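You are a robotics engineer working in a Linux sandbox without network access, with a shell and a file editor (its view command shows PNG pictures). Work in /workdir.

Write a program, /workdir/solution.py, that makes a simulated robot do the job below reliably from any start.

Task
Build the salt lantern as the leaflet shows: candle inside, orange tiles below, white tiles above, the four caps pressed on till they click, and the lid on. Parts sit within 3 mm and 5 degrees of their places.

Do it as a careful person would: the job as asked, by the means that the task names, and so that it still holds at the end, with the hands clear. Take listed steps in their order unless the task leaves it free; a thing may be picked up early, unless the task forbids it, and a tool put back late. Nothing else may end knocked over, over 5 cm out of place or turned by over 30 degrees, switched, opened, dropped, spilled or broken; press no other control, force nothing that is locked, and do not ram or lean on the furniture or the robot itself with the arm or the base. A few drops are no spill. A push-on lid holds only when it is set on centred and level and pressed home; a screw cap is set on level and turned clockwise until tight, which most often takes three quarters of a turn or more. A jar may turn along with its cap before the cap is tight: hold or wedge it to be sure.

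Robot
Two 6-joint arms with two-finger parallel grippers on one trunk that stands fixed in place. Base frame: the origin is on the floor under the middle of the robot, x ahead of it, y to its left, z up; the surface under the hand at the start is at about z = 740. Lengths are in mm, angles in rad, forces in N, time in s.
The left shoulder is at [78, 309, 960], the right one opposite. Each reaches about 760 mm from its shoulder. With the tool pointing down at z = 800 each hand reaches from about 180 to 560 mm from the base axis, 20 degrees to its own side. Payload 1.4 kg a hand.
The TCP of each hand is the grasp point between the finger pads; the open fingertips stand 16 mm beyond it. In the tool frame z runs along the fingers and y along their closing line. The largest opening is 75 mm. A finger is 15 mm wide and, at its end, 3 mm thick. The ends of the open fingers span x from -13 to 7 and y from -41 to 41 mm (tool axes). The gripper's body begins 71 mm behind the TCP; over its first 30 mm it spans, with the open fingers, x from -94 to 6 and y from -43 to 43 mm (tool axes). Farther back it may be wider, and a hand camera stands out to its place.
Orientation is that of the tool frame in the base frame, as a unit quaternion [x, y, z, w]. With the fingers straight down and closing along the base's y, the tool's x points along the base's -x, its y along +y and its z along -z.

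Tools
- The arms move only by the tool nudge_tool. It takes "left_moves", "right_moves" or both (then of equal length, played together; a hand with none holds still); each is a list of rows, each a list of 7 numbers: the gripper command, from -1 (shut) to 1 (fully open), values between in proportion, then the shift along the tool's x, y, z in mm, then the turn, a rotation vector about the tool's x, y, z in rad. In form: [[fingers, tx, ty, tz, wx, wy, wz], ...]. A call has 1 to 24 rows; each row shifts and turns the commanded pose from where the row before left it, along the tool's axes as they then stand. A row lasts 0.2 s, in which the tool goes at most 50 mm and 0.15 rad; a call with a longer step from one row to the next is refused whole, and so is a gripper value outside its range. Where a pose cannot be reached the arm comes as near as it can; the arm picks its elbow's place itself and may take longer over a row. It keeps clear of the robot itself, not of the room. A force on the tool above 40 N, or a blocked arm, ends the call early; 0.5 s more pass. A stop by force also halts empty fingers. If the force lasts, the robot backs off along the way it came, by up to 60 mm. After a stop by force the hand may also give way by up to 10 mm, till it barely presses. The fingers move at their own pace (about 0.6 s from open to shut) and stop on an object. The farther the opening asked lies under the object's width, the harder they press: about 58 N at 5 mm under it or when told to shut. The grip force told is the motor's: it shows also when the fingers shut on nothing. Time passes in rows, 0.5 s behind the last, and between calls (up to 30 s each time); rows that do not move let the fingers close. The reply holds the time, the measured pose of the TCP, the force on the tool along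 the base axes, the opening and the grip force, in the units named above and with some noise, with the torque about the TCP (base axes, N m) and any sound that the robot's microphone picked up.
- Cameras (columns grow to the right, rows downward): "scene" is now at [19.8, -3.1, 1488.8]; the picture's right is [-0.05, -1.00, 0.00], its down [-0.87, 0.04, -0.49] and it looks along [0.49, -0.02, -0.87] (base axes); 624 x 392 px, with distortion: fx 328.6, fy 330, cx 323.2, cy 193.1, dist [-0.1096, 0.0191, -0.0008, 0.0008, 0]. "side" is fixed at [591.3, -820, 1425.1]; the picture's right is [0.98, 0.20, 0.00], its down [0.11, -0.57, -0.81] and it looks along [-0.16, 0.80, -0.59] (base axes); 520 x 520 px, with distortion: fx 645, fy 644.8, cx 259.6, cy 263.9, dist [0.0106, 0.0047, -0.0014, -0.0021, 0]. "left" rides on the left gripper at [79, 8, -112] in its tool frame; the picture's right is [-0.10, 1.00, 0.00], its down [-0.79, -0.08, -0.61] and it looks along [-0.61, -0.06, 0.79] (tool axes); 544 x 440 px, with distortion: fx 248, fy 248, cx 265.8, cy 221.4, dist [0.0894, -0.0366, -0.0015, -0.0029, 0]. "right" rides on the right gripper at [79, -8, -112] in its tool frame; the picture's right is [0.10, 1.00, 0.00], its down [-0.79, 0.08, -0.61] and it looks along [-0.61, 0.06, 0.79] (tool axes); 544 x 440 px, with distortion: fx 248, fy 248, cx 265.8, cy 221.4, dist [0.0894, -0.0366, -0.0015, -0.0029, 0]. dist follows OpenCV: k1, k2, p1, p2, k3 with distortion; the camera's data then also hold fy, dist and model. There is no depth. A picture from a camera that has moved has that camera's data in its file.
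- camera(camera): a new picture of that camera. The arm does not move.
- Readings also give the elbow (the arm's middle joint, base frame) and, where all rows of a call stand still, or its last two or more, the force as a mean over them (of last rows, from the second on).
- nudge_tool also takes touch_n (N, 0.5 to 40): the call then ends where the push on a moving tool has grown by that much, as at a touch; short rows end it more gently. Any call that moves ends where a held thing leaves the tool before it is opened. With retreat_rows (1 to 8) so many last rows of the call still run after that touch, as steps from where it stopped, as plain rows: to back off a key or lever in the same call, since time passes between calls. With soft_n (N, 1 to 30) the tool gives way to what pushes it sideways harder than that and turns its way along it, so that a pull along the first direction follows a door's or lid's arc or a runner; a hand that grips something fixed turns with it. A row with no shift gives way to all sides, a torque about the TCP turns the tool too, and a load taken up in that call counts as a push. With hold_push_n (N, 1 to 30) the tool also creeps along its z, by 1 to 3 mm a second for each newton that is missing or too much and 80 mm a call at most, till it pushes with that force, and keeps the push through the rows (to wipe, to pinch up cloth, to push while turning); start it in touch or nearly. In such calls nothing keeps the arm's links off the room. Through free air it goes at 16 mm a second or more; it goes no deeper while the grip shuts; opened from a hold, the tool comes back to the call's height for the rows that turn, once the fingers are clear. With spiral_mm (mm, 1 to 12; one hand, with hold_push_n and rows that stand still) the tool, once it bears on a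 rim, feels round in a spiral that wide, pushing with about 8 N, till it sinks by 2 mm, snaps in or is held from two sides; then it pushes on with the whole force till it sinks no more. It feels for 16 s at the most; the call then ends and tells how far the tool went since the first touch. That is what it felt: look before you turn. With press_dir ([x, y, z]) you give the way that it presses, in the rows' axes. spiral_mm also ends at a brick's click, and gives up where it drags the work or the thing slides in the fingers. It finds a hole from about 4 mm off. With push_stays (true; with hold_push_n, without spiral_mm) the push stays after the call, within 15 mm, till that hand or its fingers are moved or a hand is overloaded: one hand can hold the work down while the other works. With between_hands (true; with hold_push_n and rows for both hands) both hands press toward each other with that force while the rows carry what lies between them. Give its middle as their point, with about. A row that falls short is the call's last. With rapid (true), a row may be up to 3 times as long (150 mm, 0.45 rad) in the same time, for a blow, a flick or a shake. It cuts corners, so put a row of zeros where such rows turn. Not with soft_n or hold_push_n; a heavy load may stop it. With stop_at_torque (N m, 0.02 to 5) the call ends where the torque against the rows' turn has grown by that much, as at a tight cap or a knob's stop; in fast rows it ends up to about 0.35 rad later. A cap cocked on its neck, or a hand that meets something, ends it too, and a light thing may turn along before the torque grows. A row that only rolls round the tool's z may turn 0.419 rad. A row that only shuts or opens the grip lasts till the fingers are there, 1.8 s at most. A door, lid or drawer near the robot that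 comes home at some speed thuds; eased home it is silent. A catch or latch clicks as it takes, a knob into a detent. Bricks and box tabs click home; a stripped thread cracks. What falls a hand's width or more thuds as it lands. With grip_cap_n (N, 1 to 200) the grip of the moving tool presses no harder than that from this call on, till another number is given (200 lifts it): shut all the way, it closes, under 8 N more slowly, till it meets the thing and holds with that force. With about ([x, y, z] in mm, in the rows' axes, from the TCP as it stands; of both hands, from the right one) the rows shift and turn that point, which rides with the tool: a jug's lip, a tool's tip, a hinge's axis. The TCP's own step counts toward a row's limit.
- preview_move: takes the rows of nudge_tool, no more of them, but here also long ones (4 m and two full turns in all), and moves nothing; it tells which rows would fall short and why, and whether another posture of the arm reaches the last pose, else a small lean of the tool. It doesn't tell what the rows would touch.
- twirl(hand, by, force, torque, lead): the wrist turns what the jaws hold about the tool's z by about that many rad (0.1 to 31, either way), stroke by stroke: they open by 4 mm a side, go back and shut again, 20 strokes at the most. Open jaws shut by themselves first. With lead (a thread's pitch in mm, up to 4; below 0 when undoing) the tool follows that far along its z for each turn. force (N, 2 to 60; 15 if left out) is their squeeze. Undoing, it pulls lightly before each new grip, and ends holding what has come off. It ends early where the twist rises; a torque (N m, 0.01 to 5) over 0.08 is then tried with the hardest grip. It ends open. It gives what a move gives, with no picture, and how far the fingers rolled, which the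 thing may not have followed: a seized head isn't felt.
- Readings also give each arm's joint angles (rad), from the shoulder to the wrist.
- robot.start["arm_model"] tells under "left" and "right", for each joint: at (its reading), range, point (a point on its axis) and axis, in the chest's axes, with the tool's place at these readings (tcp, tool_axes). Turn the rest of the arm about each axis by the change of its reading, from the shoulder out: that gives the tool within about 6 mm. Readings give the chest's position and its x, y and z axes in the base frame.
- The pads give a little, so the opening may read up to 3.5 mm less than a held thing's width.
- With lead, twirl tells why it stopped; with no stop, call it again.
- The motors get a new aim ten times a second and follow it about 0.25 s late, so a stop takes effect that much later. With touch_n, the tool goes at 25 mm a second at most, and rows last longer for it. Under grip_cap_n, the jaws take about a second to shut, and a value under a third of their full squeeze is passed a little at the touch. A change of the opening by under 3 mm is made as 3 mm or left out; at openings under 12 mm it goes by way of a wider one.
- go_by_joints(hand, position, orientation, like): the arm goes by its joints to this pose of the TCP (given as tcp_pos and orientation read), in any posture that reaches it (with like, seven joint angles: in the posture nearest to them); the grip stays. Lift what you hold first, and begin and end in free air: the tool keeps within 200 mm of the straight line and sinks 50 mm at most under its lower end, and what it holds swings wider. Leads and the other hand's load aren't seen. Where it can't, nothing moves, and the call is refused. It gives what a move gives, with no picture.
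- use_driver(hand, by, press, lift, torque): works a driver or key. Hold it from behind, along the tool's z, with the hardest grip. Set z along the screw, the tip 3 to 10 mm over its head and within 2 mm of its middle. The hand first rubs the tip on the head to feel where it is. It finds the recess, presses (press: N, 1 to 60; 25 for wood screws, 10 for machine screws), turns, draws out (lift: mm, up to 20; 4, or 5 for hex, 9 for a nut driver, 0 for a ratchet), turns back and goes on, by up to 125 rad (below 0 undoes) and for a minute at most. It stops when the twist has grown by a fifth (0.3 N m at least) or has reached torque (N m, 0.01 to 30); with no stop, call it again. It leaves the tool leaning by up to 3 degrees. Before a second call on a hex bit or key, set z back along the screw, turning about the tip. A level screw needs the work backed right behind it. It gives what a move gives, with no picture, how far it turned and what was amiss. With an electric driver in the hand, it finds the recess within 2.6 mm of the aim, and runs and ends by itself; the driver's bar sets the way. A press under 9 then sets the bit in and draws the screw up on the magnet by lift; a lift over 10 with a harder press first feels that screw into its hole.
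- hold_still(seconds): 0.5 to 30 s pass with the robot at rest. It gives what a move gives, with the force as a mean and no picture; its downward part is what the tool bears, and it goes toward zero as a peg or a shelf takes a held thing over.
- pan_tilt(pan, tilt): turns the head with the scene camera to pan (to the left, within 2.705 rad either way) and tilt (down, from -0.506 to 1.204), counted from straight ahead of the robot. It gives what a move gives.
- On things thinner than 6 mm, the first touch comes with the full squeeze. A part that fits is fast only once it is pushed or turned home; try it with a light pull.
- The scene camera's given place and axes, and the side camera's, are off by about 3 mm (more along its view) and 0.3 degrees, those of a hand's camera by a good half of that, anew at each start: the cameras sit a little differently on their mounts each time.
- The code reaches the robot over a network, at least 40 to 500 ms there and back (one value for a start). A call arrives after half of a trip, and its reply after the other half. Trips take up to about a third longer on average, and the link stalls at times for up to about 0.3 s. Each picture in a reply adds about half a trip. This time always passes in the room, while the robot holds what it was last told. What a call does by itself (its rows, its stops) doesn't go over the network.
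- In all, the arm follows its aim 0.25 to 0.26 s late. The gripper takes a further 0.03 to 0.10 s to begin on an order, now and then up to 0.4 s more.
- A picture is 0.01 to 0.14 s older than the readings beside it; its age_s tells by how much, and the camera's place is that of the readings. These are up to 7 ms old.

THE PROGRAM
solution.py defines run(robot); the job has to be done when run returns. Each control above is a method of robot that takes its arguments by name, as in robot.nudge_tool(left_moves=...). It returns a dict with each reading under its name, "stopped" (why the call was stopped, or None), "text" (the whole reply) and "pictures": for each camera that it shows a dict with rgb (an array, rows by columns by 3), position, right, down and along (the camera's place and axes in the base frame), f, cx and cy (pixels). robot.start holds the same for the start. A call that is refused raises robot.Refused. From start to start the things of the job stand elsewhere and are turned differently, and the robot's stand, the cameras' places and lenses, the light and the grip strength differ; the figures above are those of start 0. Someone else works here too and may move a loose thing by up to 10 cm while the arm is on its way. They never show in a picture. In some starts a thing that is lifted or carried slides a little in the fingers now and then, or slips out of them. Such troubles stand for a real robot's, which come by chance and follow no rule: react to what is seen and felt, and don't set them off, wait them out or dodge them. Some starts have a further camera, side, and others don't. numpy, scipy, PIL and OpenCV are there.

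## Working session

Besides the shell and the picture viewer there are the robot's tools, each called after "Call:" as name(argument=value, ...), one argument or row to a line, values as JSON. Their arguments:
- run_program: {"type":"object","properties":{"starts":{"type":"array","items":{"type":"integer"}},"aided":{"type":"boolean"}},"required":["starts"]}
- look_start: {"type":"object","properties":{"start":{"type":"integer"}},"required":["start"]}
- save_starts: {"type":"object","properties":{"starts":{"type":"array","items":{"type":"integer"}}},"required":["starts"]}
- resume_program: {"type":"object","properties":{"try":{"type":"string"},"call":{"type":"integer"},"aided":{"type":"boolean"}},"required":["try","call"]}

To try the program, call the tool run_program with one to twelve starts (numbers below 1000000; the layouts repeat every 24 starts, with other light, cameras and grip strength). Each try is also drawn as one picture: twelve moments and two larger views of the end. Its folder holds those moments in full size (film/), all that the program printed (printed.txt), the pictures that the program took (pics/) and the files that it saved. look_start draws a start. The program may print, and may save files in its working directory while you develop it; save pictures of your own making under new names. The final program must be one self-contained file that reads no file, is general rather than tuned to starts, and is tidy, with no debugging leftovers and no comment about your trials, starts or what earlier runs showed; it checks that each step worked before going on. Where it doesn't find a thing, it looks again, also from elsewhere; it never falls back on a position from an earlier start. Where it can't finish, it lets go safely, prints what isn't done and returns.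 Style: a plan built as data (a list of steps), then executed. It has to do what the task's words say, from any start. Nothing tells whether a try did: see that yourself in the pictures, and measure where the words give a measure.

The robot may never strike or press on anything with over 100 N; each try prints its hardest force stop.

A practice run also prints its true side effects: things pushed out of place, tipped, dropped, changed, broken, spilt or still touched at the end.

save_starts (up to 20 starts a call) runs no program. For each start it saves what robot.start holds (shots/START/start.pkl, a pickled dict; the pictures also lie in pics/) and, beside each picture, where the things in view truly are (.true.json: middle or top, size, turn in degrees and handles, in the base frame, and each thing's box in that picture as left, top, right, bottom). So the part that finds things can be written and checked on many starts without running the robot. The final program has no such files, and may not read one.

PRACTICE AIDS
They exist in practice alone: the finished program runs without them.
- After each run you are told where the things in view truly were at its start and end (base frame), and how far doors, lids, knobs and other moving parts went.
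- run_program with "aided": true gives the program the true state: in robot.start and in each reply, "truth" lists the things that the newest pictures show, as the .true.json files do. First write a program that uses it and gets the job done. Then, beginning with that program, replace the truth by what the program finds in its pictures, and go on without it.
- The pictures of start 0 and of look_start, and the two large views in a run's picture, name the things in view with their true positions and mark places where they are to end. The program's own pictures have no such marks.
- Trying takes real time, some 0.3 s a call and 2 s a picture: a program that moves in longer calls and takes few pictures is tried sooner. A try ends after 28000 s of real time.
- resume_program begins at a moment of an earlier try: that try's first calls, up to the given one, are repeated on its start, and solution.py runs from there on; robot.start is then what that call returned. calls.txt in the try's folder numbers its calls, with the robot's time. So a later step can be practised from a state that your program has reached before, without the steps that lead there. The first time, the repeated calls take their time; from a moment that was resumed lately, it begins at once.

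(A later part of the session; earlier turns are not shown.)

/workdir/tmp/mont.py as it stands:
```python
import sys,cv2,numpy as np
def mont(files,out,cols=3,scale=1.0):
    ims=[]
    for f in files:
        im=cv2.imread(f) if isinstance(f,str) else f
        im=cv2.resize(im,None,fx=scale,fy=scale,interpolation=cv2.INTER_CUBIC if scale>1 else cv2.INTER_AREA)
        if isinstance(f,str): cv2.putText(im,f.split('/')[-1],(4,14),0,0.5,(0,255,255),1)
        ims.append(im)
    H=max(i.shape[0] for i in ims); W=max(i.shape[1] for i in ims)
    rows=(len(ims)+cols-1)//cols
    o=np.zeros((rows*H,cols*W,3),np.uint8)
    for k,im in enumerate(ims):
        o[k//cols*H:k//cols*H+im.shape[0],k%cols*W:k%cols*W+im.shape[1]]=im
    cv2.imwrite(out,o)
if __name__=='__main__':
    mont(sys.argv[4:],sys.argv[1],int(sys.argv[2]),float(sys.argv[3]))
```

View /workdir/tmp/a.png

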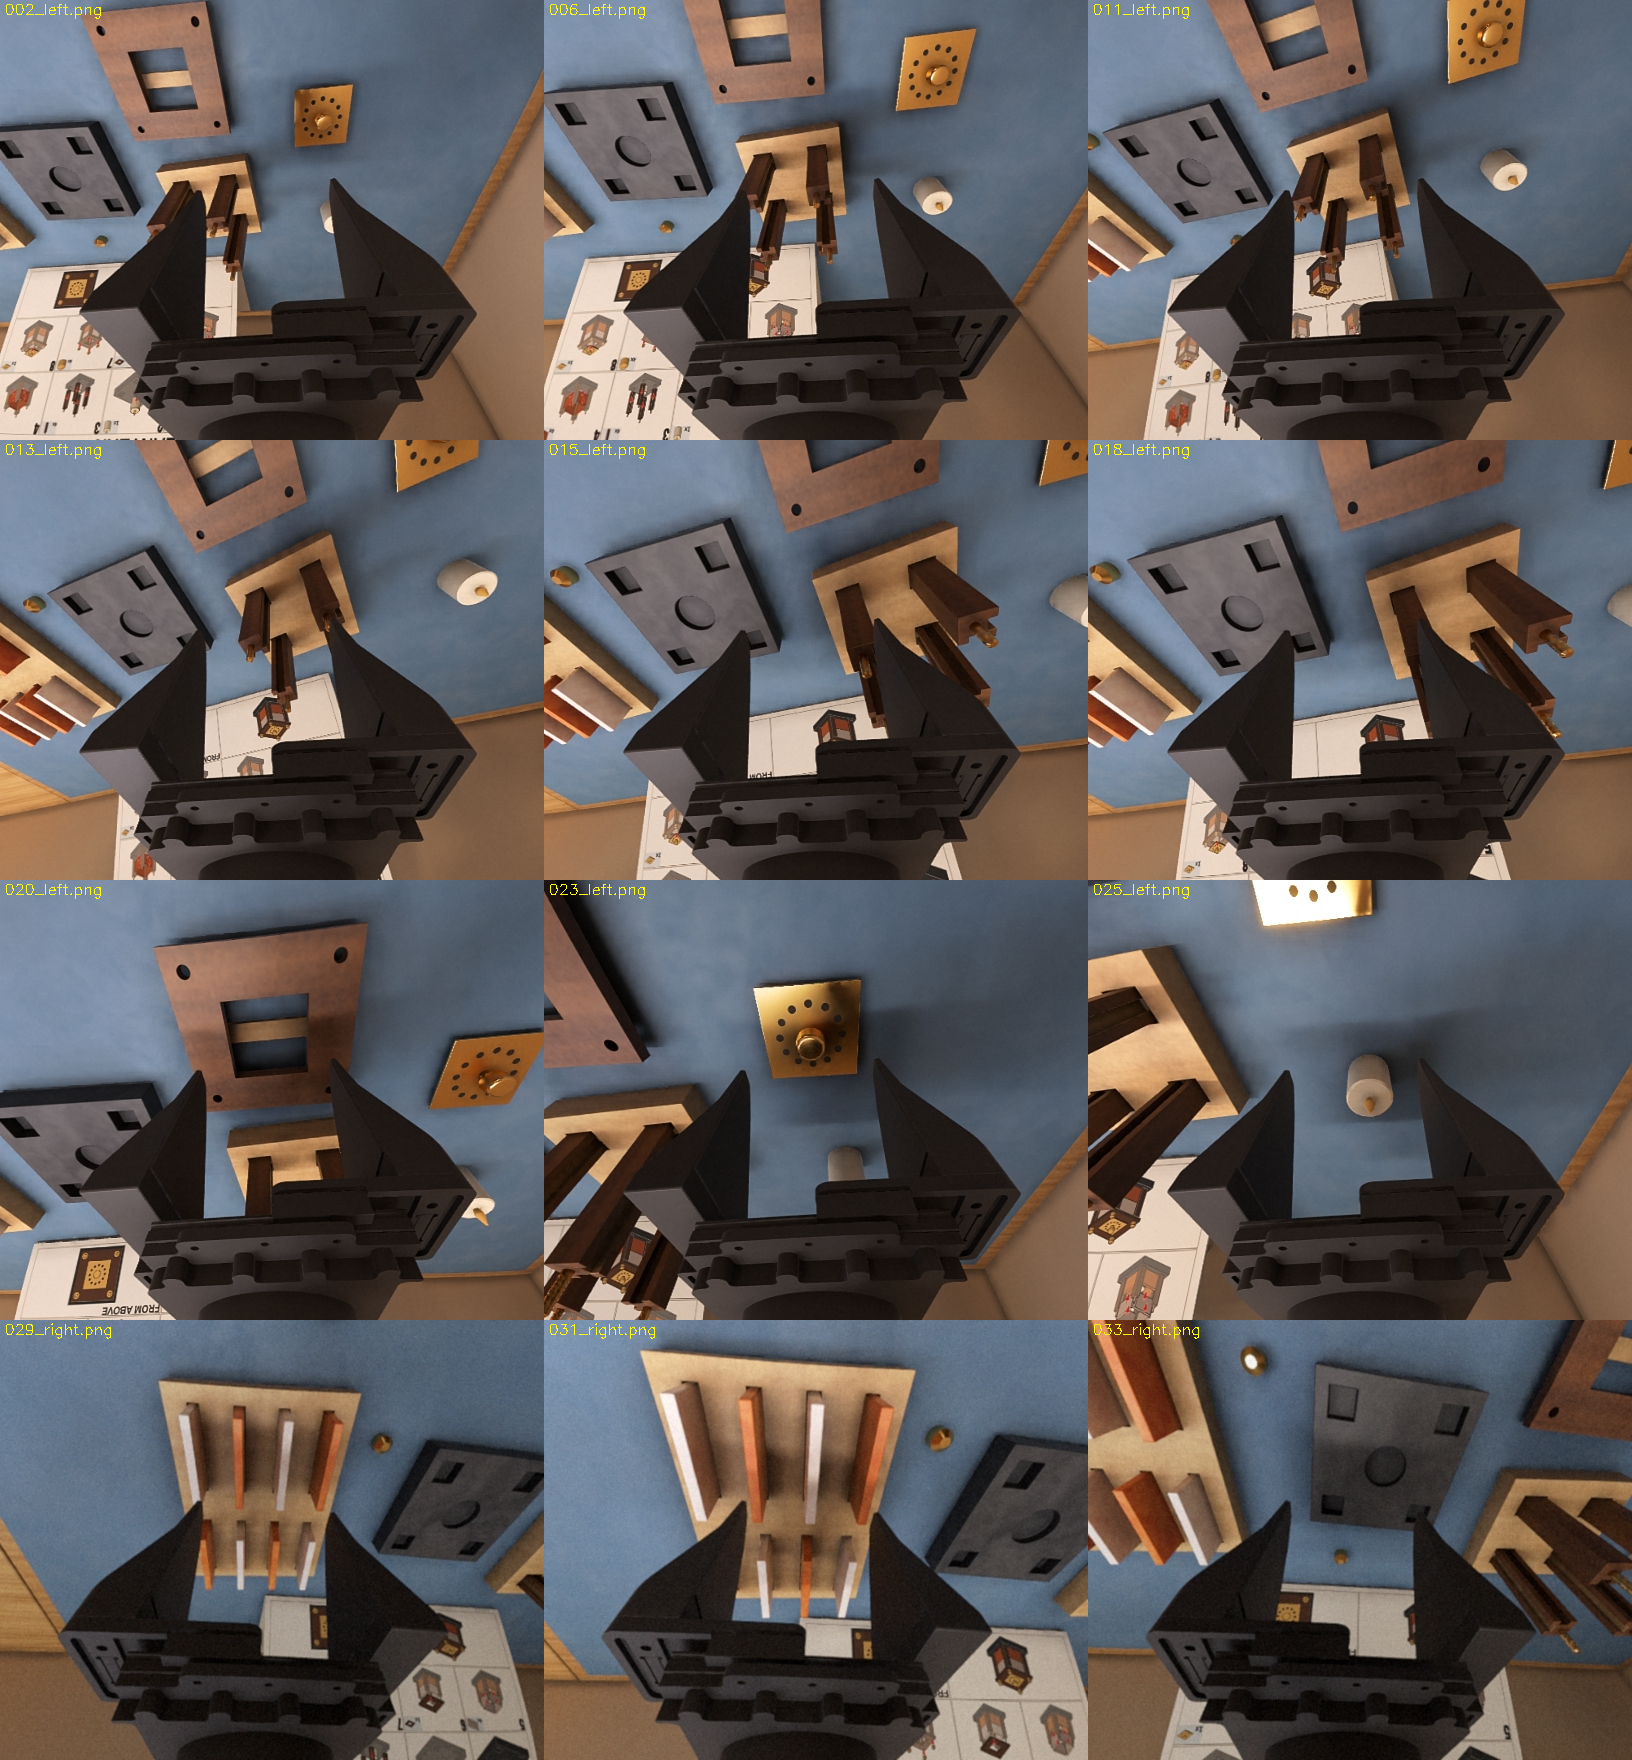

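```bash
cd /workdir; mkdir -p src; cat > tmp/kin0.py <<'E'
import pickle,numpy as np
from scipy.spatial.transform import Rotation as Rot
np.set_printoptions(precision=3,suppress=True,linewidth=150)
def fk(m,q):
    R=np.eye(3);t=np.zeros(3);pts=[];ax=[]
    for i in range(7):
        a=np.array(m['axis'][i]);p=np.array(m['point'][i])
        pts.append(R@p+t);ax.append(R@a)
        if np.linalg.norm(a)<.5: continue
        Ri=Rot.from_rotvec(a/np.linalg.norm(a)*(q[i]-m['at'][i])).as_matrix()
        t=t+R@(p-Ri@p);R=R@Ri
    return R@np.array(m['tcp'])+t,R@np.array(m['tool_axes']).T,np.array(pts),np.array(ax)
for s in (0,5,13):
  S=pickle.load(open(f'shots/{s}/start.pkl','rb'))
  for h in ('left','right'):
    m=S['arm_model'][h]
    p,R,pts,ax=fk(m,[0,0,0,np.pi/2,np.pi/2,np.pi/2,0])
    print(s,h,p,R.T.ravel());
    if s==0: print(np.hstack([pts,ax]))
S=pickle.load(open(f'shots/0/start.pkl','rb'))
L=pickle.load(open('runs/004_start0/log.pkl','rb'))
for n,kw,r in L:
    if n=='nudge':
        h=kw[0];p,R,_,_=fk(S['arm_model'][h],r[h+'_joint angles'])
        print(h,r[h+'_joint angles'],p+[0,0,960]-r[h+'_tcp_pos'],np.degrees(Rot.from_matrix(R.T@Rot.from_quat(r[h+'_orientation']).as_matrix()).as_rotvec()))
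last=None
for n,kw,r in L:
    if n=='nudge': last=r
    elif kw!='scene':
        c=r['pictures'][kw];R=Rot.from_quat(last[kw+'_orientation']).as_matrix()
        print(kw,R.T@(c['position']-last[kw+'_tcp_pos']),R.T@c['right'],R.T@c['down'],R.T@c['along'],c['age_s'])
E
python3 tmp/kin0.py
```

```text
0 left [280.957 299.981  83.654] [-1.  0.  0.  0.  1.  0.  0.  0. -1.]
[[ 60.    300.    -40.9     0.      0.     -1.   ]
 [ 79.991 299.971   0.      0.      1.      0.   ]
 [ 79.991 299.971   0.      0.      0.      0.   ]
 [ 80.002 299.997 263.958   0.      1.     -0.   ]
 [324.992 299.937 324.012   0.      1.      0.   ]
 [364.508 299.927 250.03    1.     -0.      0.   ]
 [324.949 299.955 214.707  -0.     -0.      1.   ]]
0 right [ 281.04  -299.964   83.686] [-1.  0.  0.  0.  1. -0. -0. -0. -1.]
[[  60.    -300.     -40.9      0.       0.       1.   ]
 [  79.975 -299.982    0.       0.       1.       0.   ]
 [  79.975 -299.982    0.       0.       0.       0.   ]
 [  79.968 -299.932  264.033    0.       1.      -0.   ]
 [ 324.947 -299.986  324.006    0.       1.      -0.   ]
 [ 364.481 -299.993  249.952   -1.       0.       0.   ]
 [ 324.992 -300.018  214.693   -0.      -0.      -1.   ]]
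5 left [280.983 300.03   83.707] [-1.  0.  0.  0.  1. -0. -0. -0. -1.]
5 right [ 281.039 -300.021   83.71 ] [-1.  0.  0.  0.  1. -0. -0. -0. -1.]
13 left [281.004 299.986  83.682] [-1.  0. -0.  0.  1.  0.  0.  0. -1.]
13 right [ 281.    -299.994   83.716] [-1.  0. -0.  0.  1.  0.  0.  0. -1.]
left [0.131, 0.452, 0.0, 1.265, 1.419, 1.571, 0.131] [ 0.099 -0.343  0.168] [-0.027 -0.025 -0.008]
left [0.258, 0.654, 0.0, 0.955, 1.524, 1.569, 0.257] [-0.295 -0.118  0.043] [ 0.122 -0.009  0.049]
left [0.269, 0.745, 0.0, 0.86, 1.529, 1.567, 0.267] [-0.036  0.276  0.537] [ 0.022  0.018 -0.009]
left [0.276, 0.766, 0.0, 0.831, 1.531, 1.567, 0.227] [-0.563 -0.152  0.057] [ 0.055 -0.103  0.047]
left [0.291, 0.791, 0.0, 0.81, 1.524, 1.571, 0.119] [-0.186  0.326 -0.034] [ 0.042 -0.103  0.007]
left [0.365, 0.86, 0.0, 0.735, 1.524, 1.569, 0.072] [-0.414  0.08   0.131] [-0.036 -0.014 -0.001]
left [0.469, 1.061, 0.0, 0.536, 1.518, 1.571, 0.281] [ 0.167 -0.042  0.215] [0.034 0.043 0.014]
left [0.485, 1.105, 0.0, 0.499, 1.522, 1.569, 0.316] [-0.14  -0.184  0.073] [ 0.017 -0.022 -0.05 ]
left [0.45, 0.595, 0.0, 1.665, 0.89, 1.573, 0.452] [ 0.454 -0.291 -0.016] [-0.132  0.079 -0.009]
left [-0.047, 0.663, 0.0, 1.623, 0.84, 1.571, -0.04] [-0.133 -0.42   0.198] [-0.061 -0.026 -0.065]
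left [-0.073, 1.267, 0.0, 0.361, 1.492, 1.571, -0.077] [ 0.157 -0.64   0.45 ] [-0.006  0.201 -0.007]
left [-0.452, 0.18, 0.0, 1.627, 1.349, 1.578, -0.45] [-0.229 -0.112 -0.372] [ 0.015 -0.007 -0.011]
right [0.023, 0.571, 0.0, 1.4, 1.168, 1.569, 0.021] [ 0.06   0.129 -0.492] [-0.009 -0.085 -0.005]
right [0.065, 0.712, 0.0, 1.381, 1.052, 1.569, 0.063] [0.058 0.032 0.115] [-0.025  0.026 -0.005]
right [0.443, 1.124, 0.0, 0.471, 1.545, 1.562, 0.44] [-0.133 -0.159  0.104] [ 0.036 -0.019 -0.062]
right [0.457, 1.129, 0.0, 0.473, 1.524, 1.567, 0.347] [0.367 0.059 0.122] [-0.027  0.047 -0.123]
right [0.229, 0.435, 0.0, 2.077, 0.642, 1.576, 0.22] [-0.108 -0.129 -0.267] [ 0.009 -0.055  0.055]
left [  79.731    9.1   -111.68 ] [-0.097  0.995 -0.   ] [-0.787 -0.077 -0.612] [-0.609 -0.06   0.791] 0.018
left [  80.128    8.871 -111.7  ] [-0.097  0.995 -0.001] [-0.786 -0.078 -0.613] [-0.61  -0.059  0.79 ] 0.042
left [  79.953   10.171 -111.645] [-0.096  0.995 -0.002] [-0.789 -0.077 -0.61 ] [-0.607 -0.057  0.792] 0.028
left [  80.109    8.782 -111.518] [-0.097  0.995 -0.002] [-0.787 -0.078 -0.612] [-0.609 -0.058  0.791] 0.033
left [  79.933    9.323 -111.503] [-0.098  0.995 -0.001] [-0.788 -0.078 -0.611] [-0.608 -0.059  0.792] 0.026
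left [  80.182    8.899 -111.469] [-0.099  0.995  0.001] [-0.785 -0.078 -0.614] [-0.611 -0.062  0.789] 0.035
left [  79.863    8.957 -111.091] [-0.097  0.995 -0.001] [-0.788 -0.077 -0.611] [-0.608 -0.059  0.792] 0.043
left [  79.703    9.266 -111.643] [-0.097  0.995 -0.001] [-0.786 -0.077 -0.613] [-0.61  -0.059  0.79 ] 0.039
left [  80.374    9.552 -111.188] [-0.099  0.995  0.001] [-0.787 -0.078 -0.612] [-0.609 -0.061  0.791] 0.028
left [  80.061    9.069 -111.278] [-0.099  0.995  0.002] [-0.785 -0.077 -0.614] [-0.611 -0.062  0.789] 0.029
left [  80.961    8.892 -110.457] [-0.097  0.995  0.001] [-0.791 -0.077 -0.607] [-0.604 -0.059  0.795] 0.038
right [  79.265   -7.016 -112.632] [0.097 0.995 0.   ] [-0.787  0.077 -0.613] [-0.61  0.06  0.79] 0.047
right [  79.766   -6.915 -112.796] [ 0.097  0.995 -0.   ] [-0.787  0.077 -0.612] [-0.609  0.06   0.791] 0.033
right [  79.255   -6.984 -112.402] [ 0.096  0.995 -0.002] [-0.785  0.075 -0.615] [-0.612  0.061  0.788] 0.024
right [  79.964   -5.7   -112.17 ] [0.098 0.995 0.002] [-0.787  0.078 -0.612] [-0.61   0.059  0.79 ] 0.02
right [  79.483   -7.071 -112.356] [ 0.099  0.995 -0.   ] [-0.786  0.078 -0.613] [-0.61   0.061  0.79 ] 0.023
```

```bash
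cd /workdir; cat > src/k.py <<'E'
import numpy as np, cv2, pickle, time
from scipy.spatial.transform import Rotation as Rot
UP=np.array([0,0,1.])
def rotv(v): return cv2.Rodrigues(np.asarray(v,float).reshape(3,1))[0]
def logr(R): return Rot.from_matrix(R).as_rotvec()
def rx(a): c,s=np.cos(a),np.sin(a); return np.array([[1,0,0],[0,c,-s],[0,s,c]])
def ry(a): c,s=np.cos(a),np.sin(a); return np.array([[c,0,s],[0,1,0],[-s,0,c]])
def rz(a): c,s=np.cos(a),np.sin(a); return np.array([[c,-s,0],[s,c,0],[0,0,1.]])
def pose(R=np.eye(3),p=(0,0,0)):
    T=np.eye(4);T[:3,:3]=R;T[:3,3]=p;return T
def inv(T):
    return pose(T[:3,:3].T,-T[:3,:3].T@T[:3,3])
def app(T,P): return np.asarray(P,float)@T[:3,:3].T+T[:3,3]
D0=np.diag([-1.,1,-1])
def down(head,tilt): return rz(np.radians(head))@ry(-np.radians(tilt))@D0
SIDE={'left':1,'right':-1}
LO=np.array([-2.583,-1.535,0.035,-1.535,0.035,-2.059]);HI=np.array([3.019,2.059,3.054,1.535,3.106,2.059])
def ik(h,T):
    s=SIDE[h];R=T[:3,:3]
    W=T[:3,3]-R@[44,0,166.3]-[60,300*s,960]
    phi=np.arctan2(W[1],W[0]);M=rz(-phi)@R@D0
    a=-np.arcsin(np.clip(M[1,2],-1,1));be=np.arctan2(M[0,2],M[2,2]);b=np.arctan2(M[1,0],M[1,1])
    r=np.hypot(W[0],W[1])-20+74*np.sin(be);z=W[2]+74*np.cos(be)
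    l1,l2=264,np.hypot(245,60);d=np.hypot(r,z)
    c=(d*d-l1*l1-l2*l2)/(2*l1*l2)
    if abs(c)>1: return None
    e=np.arccos(c)
    q2=np.arctan2(r,z)-np.arctan2(l2*np.sin(e),l1+l2*c)
    q4=e+np.arctan2(60,245)
    return np.array([-s*phi,q2,q4,be+np.pi-q2-q4,np.pi/2+s*a,s*b])
def margin(h,T):
    q=ik(h,T)
    if q is None: return -1
    return min((q-LO).min(),(HI-q).min(),q[2]-0.24)
def cam_in_tool(h):
    s=SIDE[h]
    r=np.array([-0.0973*s,0.9953,0]);d=np.array([-0.787,-0.077*s,-0.612]);d-=r*(r@d);d/=np.linalg.norm(d)
    return pose(np.array([r,d,np.cross(r,d)]).T,[79,8*s,-112])
class Dev:
    def __init__(s,robot):
        s.robot=robot;s.r=robot.start;s.log=[]
        s.cmd={h:s.read(h) for h in SIDE}; s.g={h:1 for h in SIDE}
    def read(s,h): return pose(Rot.from_quat(s.r[h+'_orientation']).as_matrix(),s.r[h+'_tcp_pos'])
    def call(s,name,**kw):
        r=getattr(s.robot,name)(**kw);s.log.append((name,kw,r))
        if 'left_tcp_pos' in r: s.r=r
        ex=[l for l in r['text'].split('\n') if not l.startswith(('left_','right_','chest','head','clock','taken')) and 'joints allow' not in l]
        if ex or r['stopped']: print('   !!',r['stopped'],ex)
        return r
    def go(s,h,T,g=None,step=30,still=2,quiet=False,**kw):
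        if g is not None: s.g[h]=g
        T0=s.cmd[h];d=T[:3,3]-T0[:3,3];w=logr(T0[:3,:3].T@T[:3,:3])
        n=int(max(1,np.ceil(np.linalg.norm(d)/step),np.ceil(np.linalg.norm(w)/0.13)))
        rows=[[s.g[h]]+list((T0[:3,:3]@rotv(w*i/n)).T@d/n)+list(w/n) for i in range(n)]+[[s.g[h]]+[0]*6]*still
        rows=[[float(x) for x in r] for r in rows]
        for i in range(0,len(rows),24): r=s.call('nudge_tool',**{h+'_moves':rows[i:i+24]},**kw)
        s.cmd[h]=T.copy();M=s.read(h)
        if not quiet: print(h,'go',np.round(T[:3,3],1),'m%.2f'%margin(h,T),'err',np.round(M[:3,3]-T[:3,3],1),np.round(np.degrees(logr(M[:3,:3]@T[:3,:3].T)),2),r[h+'_ft_force'],r[h+'_gripper_width'],r['clock'])
        return r
    def cam(s,c): return s.call('camera',camera=c)
    def save(s): pickle.dump([('start',{},s.robot.start)]+s.log,open('log.pkl','wb'))
E
cat > tmp/t.py <<'E'
import sys;sys.path.insert(0,'src')
from k import *
np.set_printoptions(precision=3,suppress=True,linewidth=150)
L=pickle.load(open('runs/004_start0/log.pkl','rb'))
for n,kw,r in L[:30:3]:
    if n=='nudge':
        h=kw[0];print(ik(h,pose(Rot.from_quat(r[h+'_orientation']).as_matrix(),r[h+'_tcp_pos'])),r[h+'_joint angles'])
for h in SIDE:
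  for z in (780,850,900,950):
    for head in (0,-90*SIDE[h]):
        print(h,z,head,[round(float(margin(h,pose(down(head,t),[525,-45*SIDE[h]-20,z]))),2) for t in range(0,70,10)])
E
python3 tmp/t.py
```

```text
[0.13  0.451 1.268 1.417 1.572 0.13 ] [0.131, 0.452, 0.0, 1.265, 1.419, 1.571, 0.131]
[0.275 0.766 0.832 1.529 1.567 0.225] [0.276, 0.766, 0.0, 0.831, 1.531, 1.567, 0.227]
[0.469 1.059 0.541 1.515 1.57  0.281] [0.469, 1.061, 0.0, 0.536, 1.518, 1.571, 0.281]
[-0.048  0.663  1.623  0.839  1.572 -0.04 ] [-0.047, 0.663, 0.0, 1.623, 0.84, 1.571, -0.04]
[0.444 1.128 0.463 1.549 1.563 0.44 ] [0.443, 1.124, 0.0, 0.471, 1.545, 1.562, 0.44]
left 780 0 [-1.0, -1.0, -1.0, 0.32, 0.77, 0.96, 0.85]
left 780 -90 [-1.0, -1.0, -1.0, -1.0, 0.49, 0.77, 0.66]
left 850 0 [-1.0, -1.0, -1.0, -1.0, 0.65, 0.96, 0.85]
left 850 -90 [-1.0, -1.0, -1.0, -1.0, 0.27, 0.67, 0.66]
left 900 0 [-1.0, -1.0, -1.0, -1.0, 0.46, 0.86, 0.85]
left 900 -90 [-1.0, -1.0, -1.0, -1.0, -1.0, 0.51, 0.66]
left 950 0 [-1.0, -1.0, -1.0, -1.0, -1.0, 0.68, 0.85]
left 950 -90 [-1.0, -1.0, -1.0, -1.0, -1.0, 0.07, 0.66]
right 780 0 [-1.0, -1.0, -1.0, 0.72, 1.02, 1.0, 0.9]
right 780 90 [-1.0, -1.0, -1.0, 0.42, 0.72, 0.78, 0.62]
right 850 0 [-1.0, -1.0, -1.0, 0.56, 0.93, 1.0, 0.9]
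right 850 90 [-1.0, -1.0, -1.0, -1.0, 0.58, 0.78, 0.62]
right 900 0 [-1.0, -1.0, -1.0, 0.3, 0.8, 1.0, 0.9]
right 900 90 [-1.0, -1.0, -1.0, -1.0, 0.34, 0.7, 0.62]
right 950 0 [-1.0, -1.0, -1.0, -1.0, 0.58, 0.95, 0.9]
right 950 90 [-1.0, -1.0, -1.0, -1.0, -1.0, 0.46, 0.62]
```

```bash
cd /workdir; cat > tmp/exp2.py <<'E'
VIEWS=[('left',0,10,[430,150,930]),('left',0,20,[480,150,930]),('left',0,30,[520,150,925]),('left',0,35,[570,155,925]),('left',-30,25,[520,130,925]),
 ('left',-90,40,[530,150,930]),('left',-90,50,[540,110,930]),('left',-90,50,[500,0,920]),('left',-90,45,[480,-30,860]),('left',-45,35,[490,-30,830]),('left',-45,25,[490,-30,800]),
 ('left',0,35,[490,-40,820]),('left',0,45,[490,-60,870]),('left',0,45,[440,-60,870]),('left',0,20,[400,0,930]),('left',0,0,[370,130,830]),('left',0,20,[370,130,810]),('left',0,25,[424,318,800]),('left',0,0,[424,318,800]),('left',0,30,[560,345,830]),('left',0,0,[300,437,980]),
 ('right',0,10,[430,-290,900]),('right',0,30,[430,-290,850]),('right',0,30,[550,-290,860]),('right',30,35,[490,-60,900]),('right',0,35,[490,-60,830]),('right',90,40,[490,-40,850]),('right',45,30,[500,-30,800]),('right',0,40,[600,-70,850]),('right',0,20,[330,-230,900]),('right',0,20,[330,-230,790])]
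def run(robot):
    d=Dev(robot)
    h='left'
    d.go(h,pose(down(0,10),[350,300,950]))
    for i in range(3): d.go(h,d.cmd[h])
    for ax in range(3):
        for sg in (1,-1):
            for i in range(6):
                T=d.cmd[h].copy();T[ax,3]+=0.7*sg;d.go(h,T)
    for h,he,ti,p in VIEWS:
        d.go(h,pose(down(he,ti),p),still=3); d.cam(h)
    d.cam('scene');d.cam('side')
    d.save()
E
python3 - <<'E'
import sys;sys.path.insert(0,'src')
from k import *
exec(open('tmp/exp2.py').read())
for h,he,ti,p in VIEWS: print(h,he,ti,p,round(margin(h,pose(down(he,ti),p)),2))
E
cat src/k.py tmp/exp2.py > solution.py
```

```text
left 0 10 [430, 150, 930] 0.43
left 0 20 [480, 150, 930] 0.59
left 0 30 [520, 150, 925] 0.82
left 0 35 [570, 155, 925] 0.88
left -30 25 [520, 130, 925] 0.68
left -90 40 [530, 150, 930] 0.26
left -90 50 [540, 110, 930] 0.38
left -90 50 [500, 0, 920] 0.76
left -90 45 [480, -30, 860] 0.88
left -45 35 [490, -30, 830] 1.17
left -45 25 [490, -30, 800] 0.88
left 0 35 [490, -40, 820] 0.96
left 0 45 [490, -60, 870] 1.0
left 0 45 [440, -60, 870] 0.96
left 0 20 [400, 0, 930] 0.48
left 0 0 [370, 130, 830] 0.66
left 0 20 [370, 130, 810] 0.97
left 0 25 [424, 318, 800] 0.88
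left 0 0 [424, 318, 800] 0.71
left 0 30 [560, 345, 830] 1.14
left 0 0 [300, 437, 980] 0.21
right 0 10 [430, -290, 900] 0.61
right 0 30 [430, -290, 850] 0.88
right 0 30 [550, -290, 860] 1.08
right 30 35 [490, -60, 900] 1.09
right 0 35 [490, -60, 830] 1.21
right 90 40 [490, -40, 850] 0.82
right 45 30 [500, -30, 800] 1.17
right 0 40 [600, -70, 850] 0.87
right 0 20 [330, -230, 900] 0.84
right 0 20 [330, -230, 790] 0.6
```

```bash
cd /workdir; sed -i "s/('left',-90,45,\[480,-30,860\])/('left',-45,40,[490,-30,925])/" tmp/exp2.py; cat src/k.py tmp/exp2.py > solution.py
```

```text
(no output)
```

Call:
run_program(
  starts=[0],
  aided=true,
)

```text
start 0: the program ran to its end; ended at 127 s after 104 calls; force stops 0; side effects: none; picture: runs/005_start0/film.png
truly, at the start (base frame, mm): battery candle middle [574.0, 345.0, 771.0], turned 95.0 degrees; grooved post middle [497.0, 186.0, 822.0], turned 5.0 degrees; grooved post middle [503.0, 116.0, 822.0], turned 5.0 degrees; grooved post middle [573.0, 121.0, 822.0], turned -175.0 degrees; grooved post middle [567.0, 191.0, 822.0], turned -175.0 degrees; orange salt tile middle [432.0, -232.0, 777.0], turned 5.0 degrees; orange salt tile middle [555.0, -261.0, 777.0], turned 5.0 degrees; orange salt tile middle [439.0, -311.0, 777.0], turned 5.0 degrees; orange salt tile middle [563.0, -341.0, 777.0], turned 5.0 degrees; white salt tile middle [552.0, -221.0, 777.0], turned 5.0 degrees; white salt tile middle [436.0, -271.0, 777.0], turned 5.0 degrees; white salt tile middle [559.0, -301.0, 777.0], turned 5.0 degrees; white salt tile middle [443.0, -351.0, 777.0], turned 5.0 degrees; walnut top frame middle [368.0, 134.0, 759.0], turned -89.0 degrees; brass lantern lid middle [424.0, 318.0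, 755.0], turned -180.0 degrees; brass cap middle [241.0, -141.0, 748.0], turned -149.0 degrees
truly, at the end (base frame, mm): battery candle middle [574.0, 345.0, 771.0], turned 95.0 degrees; grooved post middle [497.0, 186.0, 822.0], turned 5.0 degrees; grooved post middle [503.0, 116.0, 822.0], turned 5.0 degrees; grooved post middle [573.0, 121.0, 822.0], turned -175.0 degrees; grooved post middle [567.0, 191.0, 822.0], turned -175.0 degrees; orange salt tile middle [432.0, -232.0, 777.0], turned 5.0 degrees; orange salt tile middle [555.0, -261.0, 777.0], turned 5.0 degrees; orange salt tile middle [439.0, -311.0, 777.0], turned 5.0 degrees; orange salt tile middle [563.0, -341.0, 777.0], turned 5.0 degrees; white salt tile middle [552.0, -221.0, 777.0], turned 5.0 degrees; white salt tile middle [436.0, -271.0, 777.0], turned 5.0 degrees; white salt tile middle [559.0, -301.0, 777.0], turned 5.0 degrees; white salt tile middle [443.0, -351.0, 777.0], turned 5.0 degrees; walnut top frame middle [368.0, 134.0, 759.0], turned -89.0 degrees; brass lantern lid middle [424.0, 318.0, 755.0], turned -180.0 degrees; brass cap middle [241.0, -141.0, 748.0], turned -149.0 degrees
4.9 63.2
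left go [540. 110. 930.] m0.38 err [-0.1  1.6  2.7] [ 0.21 -0.44  0.02] [0.1, -0.7, 0.4] 74.9 65.0
left go [500.   0. 920.] m0.76 err [-2.9 -0.7 -1.3] [-0.01  0.44 -0.21] [1.2, 0.0, -0.2] 74.9 67.2
left go [490. -30. 925.] m1.05 err [-0.9  0.1 -0.2] [ 0.04  0.05 -0.44] [0.3, 0.9, -0.3] 74.9 70.0
left go [490. -30. 830.] m1.17 err [0.6 0.4 2.6] [-0.1   0.02 -0.03] [0.3, 0.5, -0.2] 74.9 72.2
left go [490. -30. 800.] m0.88 err [2.3 0.2 1.4] [-0.58 -0.01  0.19] [-1.4, 1.1, -0.9] 74.9 74.0
left go [490. -40. 820.] m0.96 err [ 0.8 -0.2  0. ] [-0.07  0.09 -0.14] [-0.6, -0.1, 0.2] 74.9 76.8
left go [490. -60. 870.] m1.00 err [-0.2  0.  -4.6] [0.36 0.59 0.03] [0.9, -0.6, -0.2] 74.9 78.5
left go [440. -60. 870.] m0.96 err [-0.2  1.5 -4.6] [ 0.34  0.59 -0.23] [0.8, -0.4, -0.7] 74.9 80.3
left go [400.   0. 930.] m0.48 err [-0.1 -1.  -1.3] [ 0.25 -0.28 -0.07] [-1.3, 0.7, -0.5] 74.9 82.5
left go [370. 130. 830.] m0.66 err [1.  0.4 3.1] [ 0.11 -0.23  0.  ] [0.4, -0.4, 0.3] 74.9 85.1
left go [370. 130. 810.] m0.97 err [ 0.1  1.5 -0.5] [ 0.15  0.55 -0.21] [0.3, -0.7, 0.1] 74.9 87.1
left go [424. 318. 800.] m0.88 err [-0.3 -0.7  1.1] [0.04 0.04 0.36] [-0.7, 0.8, -0.2] 74.9 89.8
left go [424. 318. 800.] m0.71 err [ 1.6 -0.3  1.4] [-0.34 -0.46  0.  ] [-0.2, 0.5, 0.5] 74.9 92.0
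left go [560. 345. 830.] m1.14 err [-0.6  0.9  3.7] [ 0.   -0.13  0.  ] [-0.7, -0.3, -0.8] 74.9 94.4
left go [300. 437. 980.] m0.21 err [ 0.3 -2.2 -1.4] [-0.34 -0.11  0.34] [-0.5, -0.7, 0.2] 74.9 98.0
right go [ 430. -290.  900.] m0.61 err [-1.8  0.7  2.8] [0.44 0.24 0.27] [-1.1, -0.4, -0.3] 74.9 101.4
right go [ 430. -290.  850.] m0.88 err [ 0.   0.6 -0.3] [0.22 0.34 0.06] [0.0, -0.9, -1.4] 74.9 103.4
right go [ 550. -290.  860.] m1.08 err [-3.1  1.8  2.3] [ 0.25 -0.38 -0.05] [-0.7, 0.1, 0.3] 74.9 105.8
right go [490. -60. 900.] m1.09 err [1.2 0.2 5.8] [ 0.51 -0.31 -0.09] [-1.4, -0.9, -0.4] 74.9 109.0
right go [490. -60. 830.] m1.21 err [-2.3  0.6  0.9] [0.18 0.2  0.18] [-1.1, -0.7, -0.1] 74.9 111.3
right go [490. -40. 850.] m0.82 err [-1.2  0.6  2.7] [ 0.13 -0.02 -0.18] [-0.5, -0.6, -0.3] 74.9 115.3
right go [500. -30. 800.] m1.17 err [-1.3 -0.7  2.2] [0.11 0.41 0.37] [-0.4, -0.6, -0.3] 74.9 118.1
right go [600. -70. 850.] m0.87 err [0.1 2.8 4.4] [ 0.64 -0.13  0.6 ] [-1.8, 0.2, -0.1] 74.9 120.9
right go [ 330. -230.  900.] m0.84 err [2.8 2.7 2.6] [ 0.02 -0.39 -0.11] [1.7, 0.4, 0.4] 74.9 124.5
right go [ 330. -230.  790.] m0.60 err [2.1 2.2 2.1] [ 0.02 -0.39 -0.11] [-0.7, 0.5, 0.2] 74.9 126.7
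```

```bash
cd /workdir; head -48 runs/005_start0/printed.txt; P=runs/005_start0/pics; L=$(ls $P/*_left.png | tail -n +2); python3 tmp/mont.py tmp/a.png 4 0.85 $(echo "$L" | head -20)
```

```text
left go [350. 300. 950.] m0.49 err [-1.9 -0.8 -0.4] [-0.23  0.24 -0.02] [-0.2, 1.0, -0.6] 74.9 2.2
left go [350. 300. 950.] m0.49 err [-1.9 -0.8 -0.4] [-0.23  0.24 -0.02] [-0.1, 0.7, -0.1] 74.9 3.4
left go [350. 300. 950.] m0.49 err [-1.9 -0.8 -0.4] [-0.23  0.24 -0.02] [-0.9, -0.4, 0.5] 74.9 4.6
left go [350. 300. 950.] m0.49 err [-1.9 -0.8 -0.4] [-0.23  0.24 -0.02] [-0.8, -0.1, -1.2] 74.9 5.8
left go [350.7 300.  950. ] m0.49 err [-2.5 -0.7 -0.3] [-0.23  0.24 -0.02] [0.1, 0.3, -0.1] 74.9 7.1
left go [351.4 300.  950. ] m0.49 err [-1.9 -0.7 -0.4] [-0.23  0.24 -0.02] [-0.5, 0.7, -0.2] 74.9 8.4
left go [352.1 300.  950. ] m0.49 err [-1.2 -1.1 -0.2] [-0.23  0.24 -0.02] [-0.1, -0.1, 0.2] 74.9 9.6
left go [352.8 300.  950. ] m0.49 err [-1.5 -1.  -0.3] [-0.23  0.24 -0.02] [-0.3, 0.8, -0.3] 74.9 10.9
left go [353.5 300.  950. ] m0.49 err [-2.1 -0.6 -0.5] [-0.23  0.24 -0.02] [-1.1, -0.9, -0.1] 74.9 12.1
left go [354.2 300.  950. ] m0.49 err [-1.8 -0.8 -0.6] [-0.23  0.24 -0.02] [-1.8, -0.5, 0.6] 74.9 13.3
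left go [353.5 300.  950. ] m0.49 err [-1.1 -0.8 -0.6] [-0.23  0.24 -0.02] [-0.3, 0.6, 0.2] 74.9 14.5
left go [352.8 300.  950. ] m0.49 err [-0.4 -0.7 -0.5] [-0.23  0.24 -0.02] [0.4, 0.4, -1.2] 74.9 15.7
left go [352.1 300.  950. ] m0.49 err [ 0.3 -0.7 -0.5] [-0.23  0.24 -0.02] [0.2, -0.3, -0.5] 74.9 16.9
left go [351.4 300.  950. ] m0.49 err [ 0.9 -0.7 -0.3] [-0.34  0.24 -0.03] [0.2, -0.4, -1.1] 74.9 18.2
left go [350.7 300.  950. ] m0.49 err [ 0.3 -0.6 -1.2] [-0.35  0.36  0.08] [-0.3, -0.5, -0.4] 74.9 19.4
left go [350. 300. 950.] m0.49 err [ 0.5 -1.1 -1. ] [-0.34  0.36 -0.03] [0.8, -0.3, -0.1] 74.9 20.6
left go [350.  300.7 950. ] m0.49 err [ 0.5 -1.2 -1. ] [-0.35  0.36  0.08] [0.2, -0.2, -0.5] 74.9 21.8
left go [350.  301.4 950. ] m0.49 err [ 0.5 -1.9 -1. ] [-0.35  0.36  0.08] [0.0, 0.3, 0.3] 74.9 23.0
left go [350.  302.1 950. ] m0.49 err [ 0.4 -1.8 -1. ] [-0.35  0.36  0.08] [0.1, -0.9, 0.2] 74.9 24.2
left go [350.  302.8 950. ] m0.49 err [ 0.4 -2.5 -1. ] [-0.35  0.36  0.08] [0.5, -0.2, 0.5] 74.9 25.5
left go [350.  303.5 950. ] m0.49 err [ 0.4 -2.1 -0.7] [-0.35  0.36  0.08] [0.1, -0.9, -0.1] 74.9 26.7
left go [350.  304.2 950. ] m0.49 err [ 0.2 -1.4 -0.9] [-0.35  0.36  0.08] [0.2, 0.3, 1.0] 74.9 27.9
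left go [350.  303.5 950. ] m0.49 err [-0.1 -1.  -0.6] [-0.34  0.24 -0.03] [1.1, -0.5, 0.5] 74.9 29.1
left go [350.  302.8 950. ] m0.49 err [ 0.1 -1.1 -0.5] [-0.33  0.24 -0.14] [0.9, 0.5, 0.0] 74.9 30.4
left go [350.  302.1 950. ] m0.49 err [ 0.1 -0.4 -0.5] [-0.33  0.24 -0.14] [0.2, -0.9, 0.2] 74.9 31.6
left go [350.  301.4 950. ] m0.49 err [ 0.1 -0.1 -0.5] [-0.33  0.24 -0.14] [1.0, 0.5, 0.9] 74.9 32.8
left go [350.  300.7 950. ] m0.49 err [-0.1  0.2 -0.7] [-0.33  0.24 -0.14] [0.9, 1.2, 0.3] 74.9 34.0
left go [350. 300. 950.] m0.49 err [ 0.2 -0.6 -0.7] [-0.33  0.24 -0.14] [0.1, 0.7, 0.4] 74.9 35.2
left go [350.  300.  950.7] m0.49 err [ 0.2 -0.6 -1.4] [-0.33  0.24 -0.14] [-0.2, 0.2, 0.0] 74.9 36.5
left go [350.  300.  951.4] m0.49 err [-0.1 -0.4 -2. ] [-0.33  0.36 -0.14] [0.5, 1.1, -0.7] 74.9 37.7
left go [350.  300.  952.1] m0.49 err [-0.3 -0.3 -2.3] [-0.33  0.36 -0.14] [0.1, 0.1, -0.6] 74.9 38.9
left go [350.  300.  952.8] m0.48 err [ 0.4 -0.4 -1.8] [-0.33  0.24 -0.14] [-0.4, 0.9, -0.1] 74.9 40.1
left go [350.  300.  953.5] m0.48 err [ 0.4 -0.4 -2.5] [-0.33  0.24 -0.14] [0.5, 0.3, -0.6] 74.9 41.4
left go [350.  300.  954.2] m0.48 err [ 0.6 -0.4 -2.1] [-0.33  0.24 -0.14] [0.1, 0.4, 0.1] 74.9 42.6
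left go [350.  300.  953.5] m0.48 err [ 0.6 -0.9 -1.1] [-0.34  0.13 -0.03] [-0.2, -0.4, -0.5] 74.9 43.8
left go [350.  300.  952.8] m0.48 err [ 0.6 -0.7 -0.4] [-0.34  0.13 -0.03] [0.9, -0.3, -0.6] 74.9 45.0
left go [350.  300.  952.1] m0.49 err [ 0.6 -0.7  0.3] [-0.34  0.13 -0.03] [0.9, 0.8, -0.5] 74.9 46.2
left go [350.  300.  951.4] m0.49 err [ 0.2 -0.7  0.4] [-0.23  0.36 -0.02] [-0.4, 0.2, 0.8] 74.9 47.4
left go [350.  300.  950.7] m0.49 err [ 0.2 -0.6  1.1] [-0.23  0.36 -0.02] [0.3, -1.1, -0.3] 74.9 48.6
left go [350. 300. 950.] m0.49 err [ 0.2 -0.4  1.1] [-0.23  0.36 -0.02] [0.0, 0.4, 0.3] 74.9 49.9
left go [430. 150. 930.] m0.43 err [ 0.4 -1.4  0.9] [-0.45 -0.21 -0.15] [-1.4, 0.9, -0.2] 74.9 52.3
left go [480. 150. 930.] m0.59 err [-2.1 -2.8  0.9] [-0.32  0.3  -0.17] [-0.1, 0.1, -0.5] 74.9 54.1
left go [520. 150. 925.] m0.82 err [ 0.  -1.6  1.3] [-0.22  0.09 -0.06] [-0.2, -0.3, 0.7] 74.9 55.9
left go [570. 155. 925.] m0.88 err [-0.9 -0.5  1.4] [-0.29  0.09  0.15] [-1.3, 0.9, -0.6] 74.9 57.6
left go [520. 130. 925.] m0.68 err [ 1.1  1.  -1.5] [ 0.09 -0.11  0.59] [0.8, -0.4, 0.4] 74.9 60.0
left go [530. 150. 930.] m0.26 err [-0.5 -0.8  2.3] [ 0.21 -0.66  0.33] [-1.4, 1.0, -0.6] 74.9 63.2
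left go [540. 110. 930.] m0.38 err [-0.1  1.6  2.7] [ 0.21 -0.44  0.02] [0.1, -0.7, 0.4] 74.9 65.0
left go [500.   0. 920.] m0.76 err [-2.9 -0.7 -1.3] [-0.01  0.44 -0.21] [1.2, 0.0, -0.2] 74.9 67.2
```

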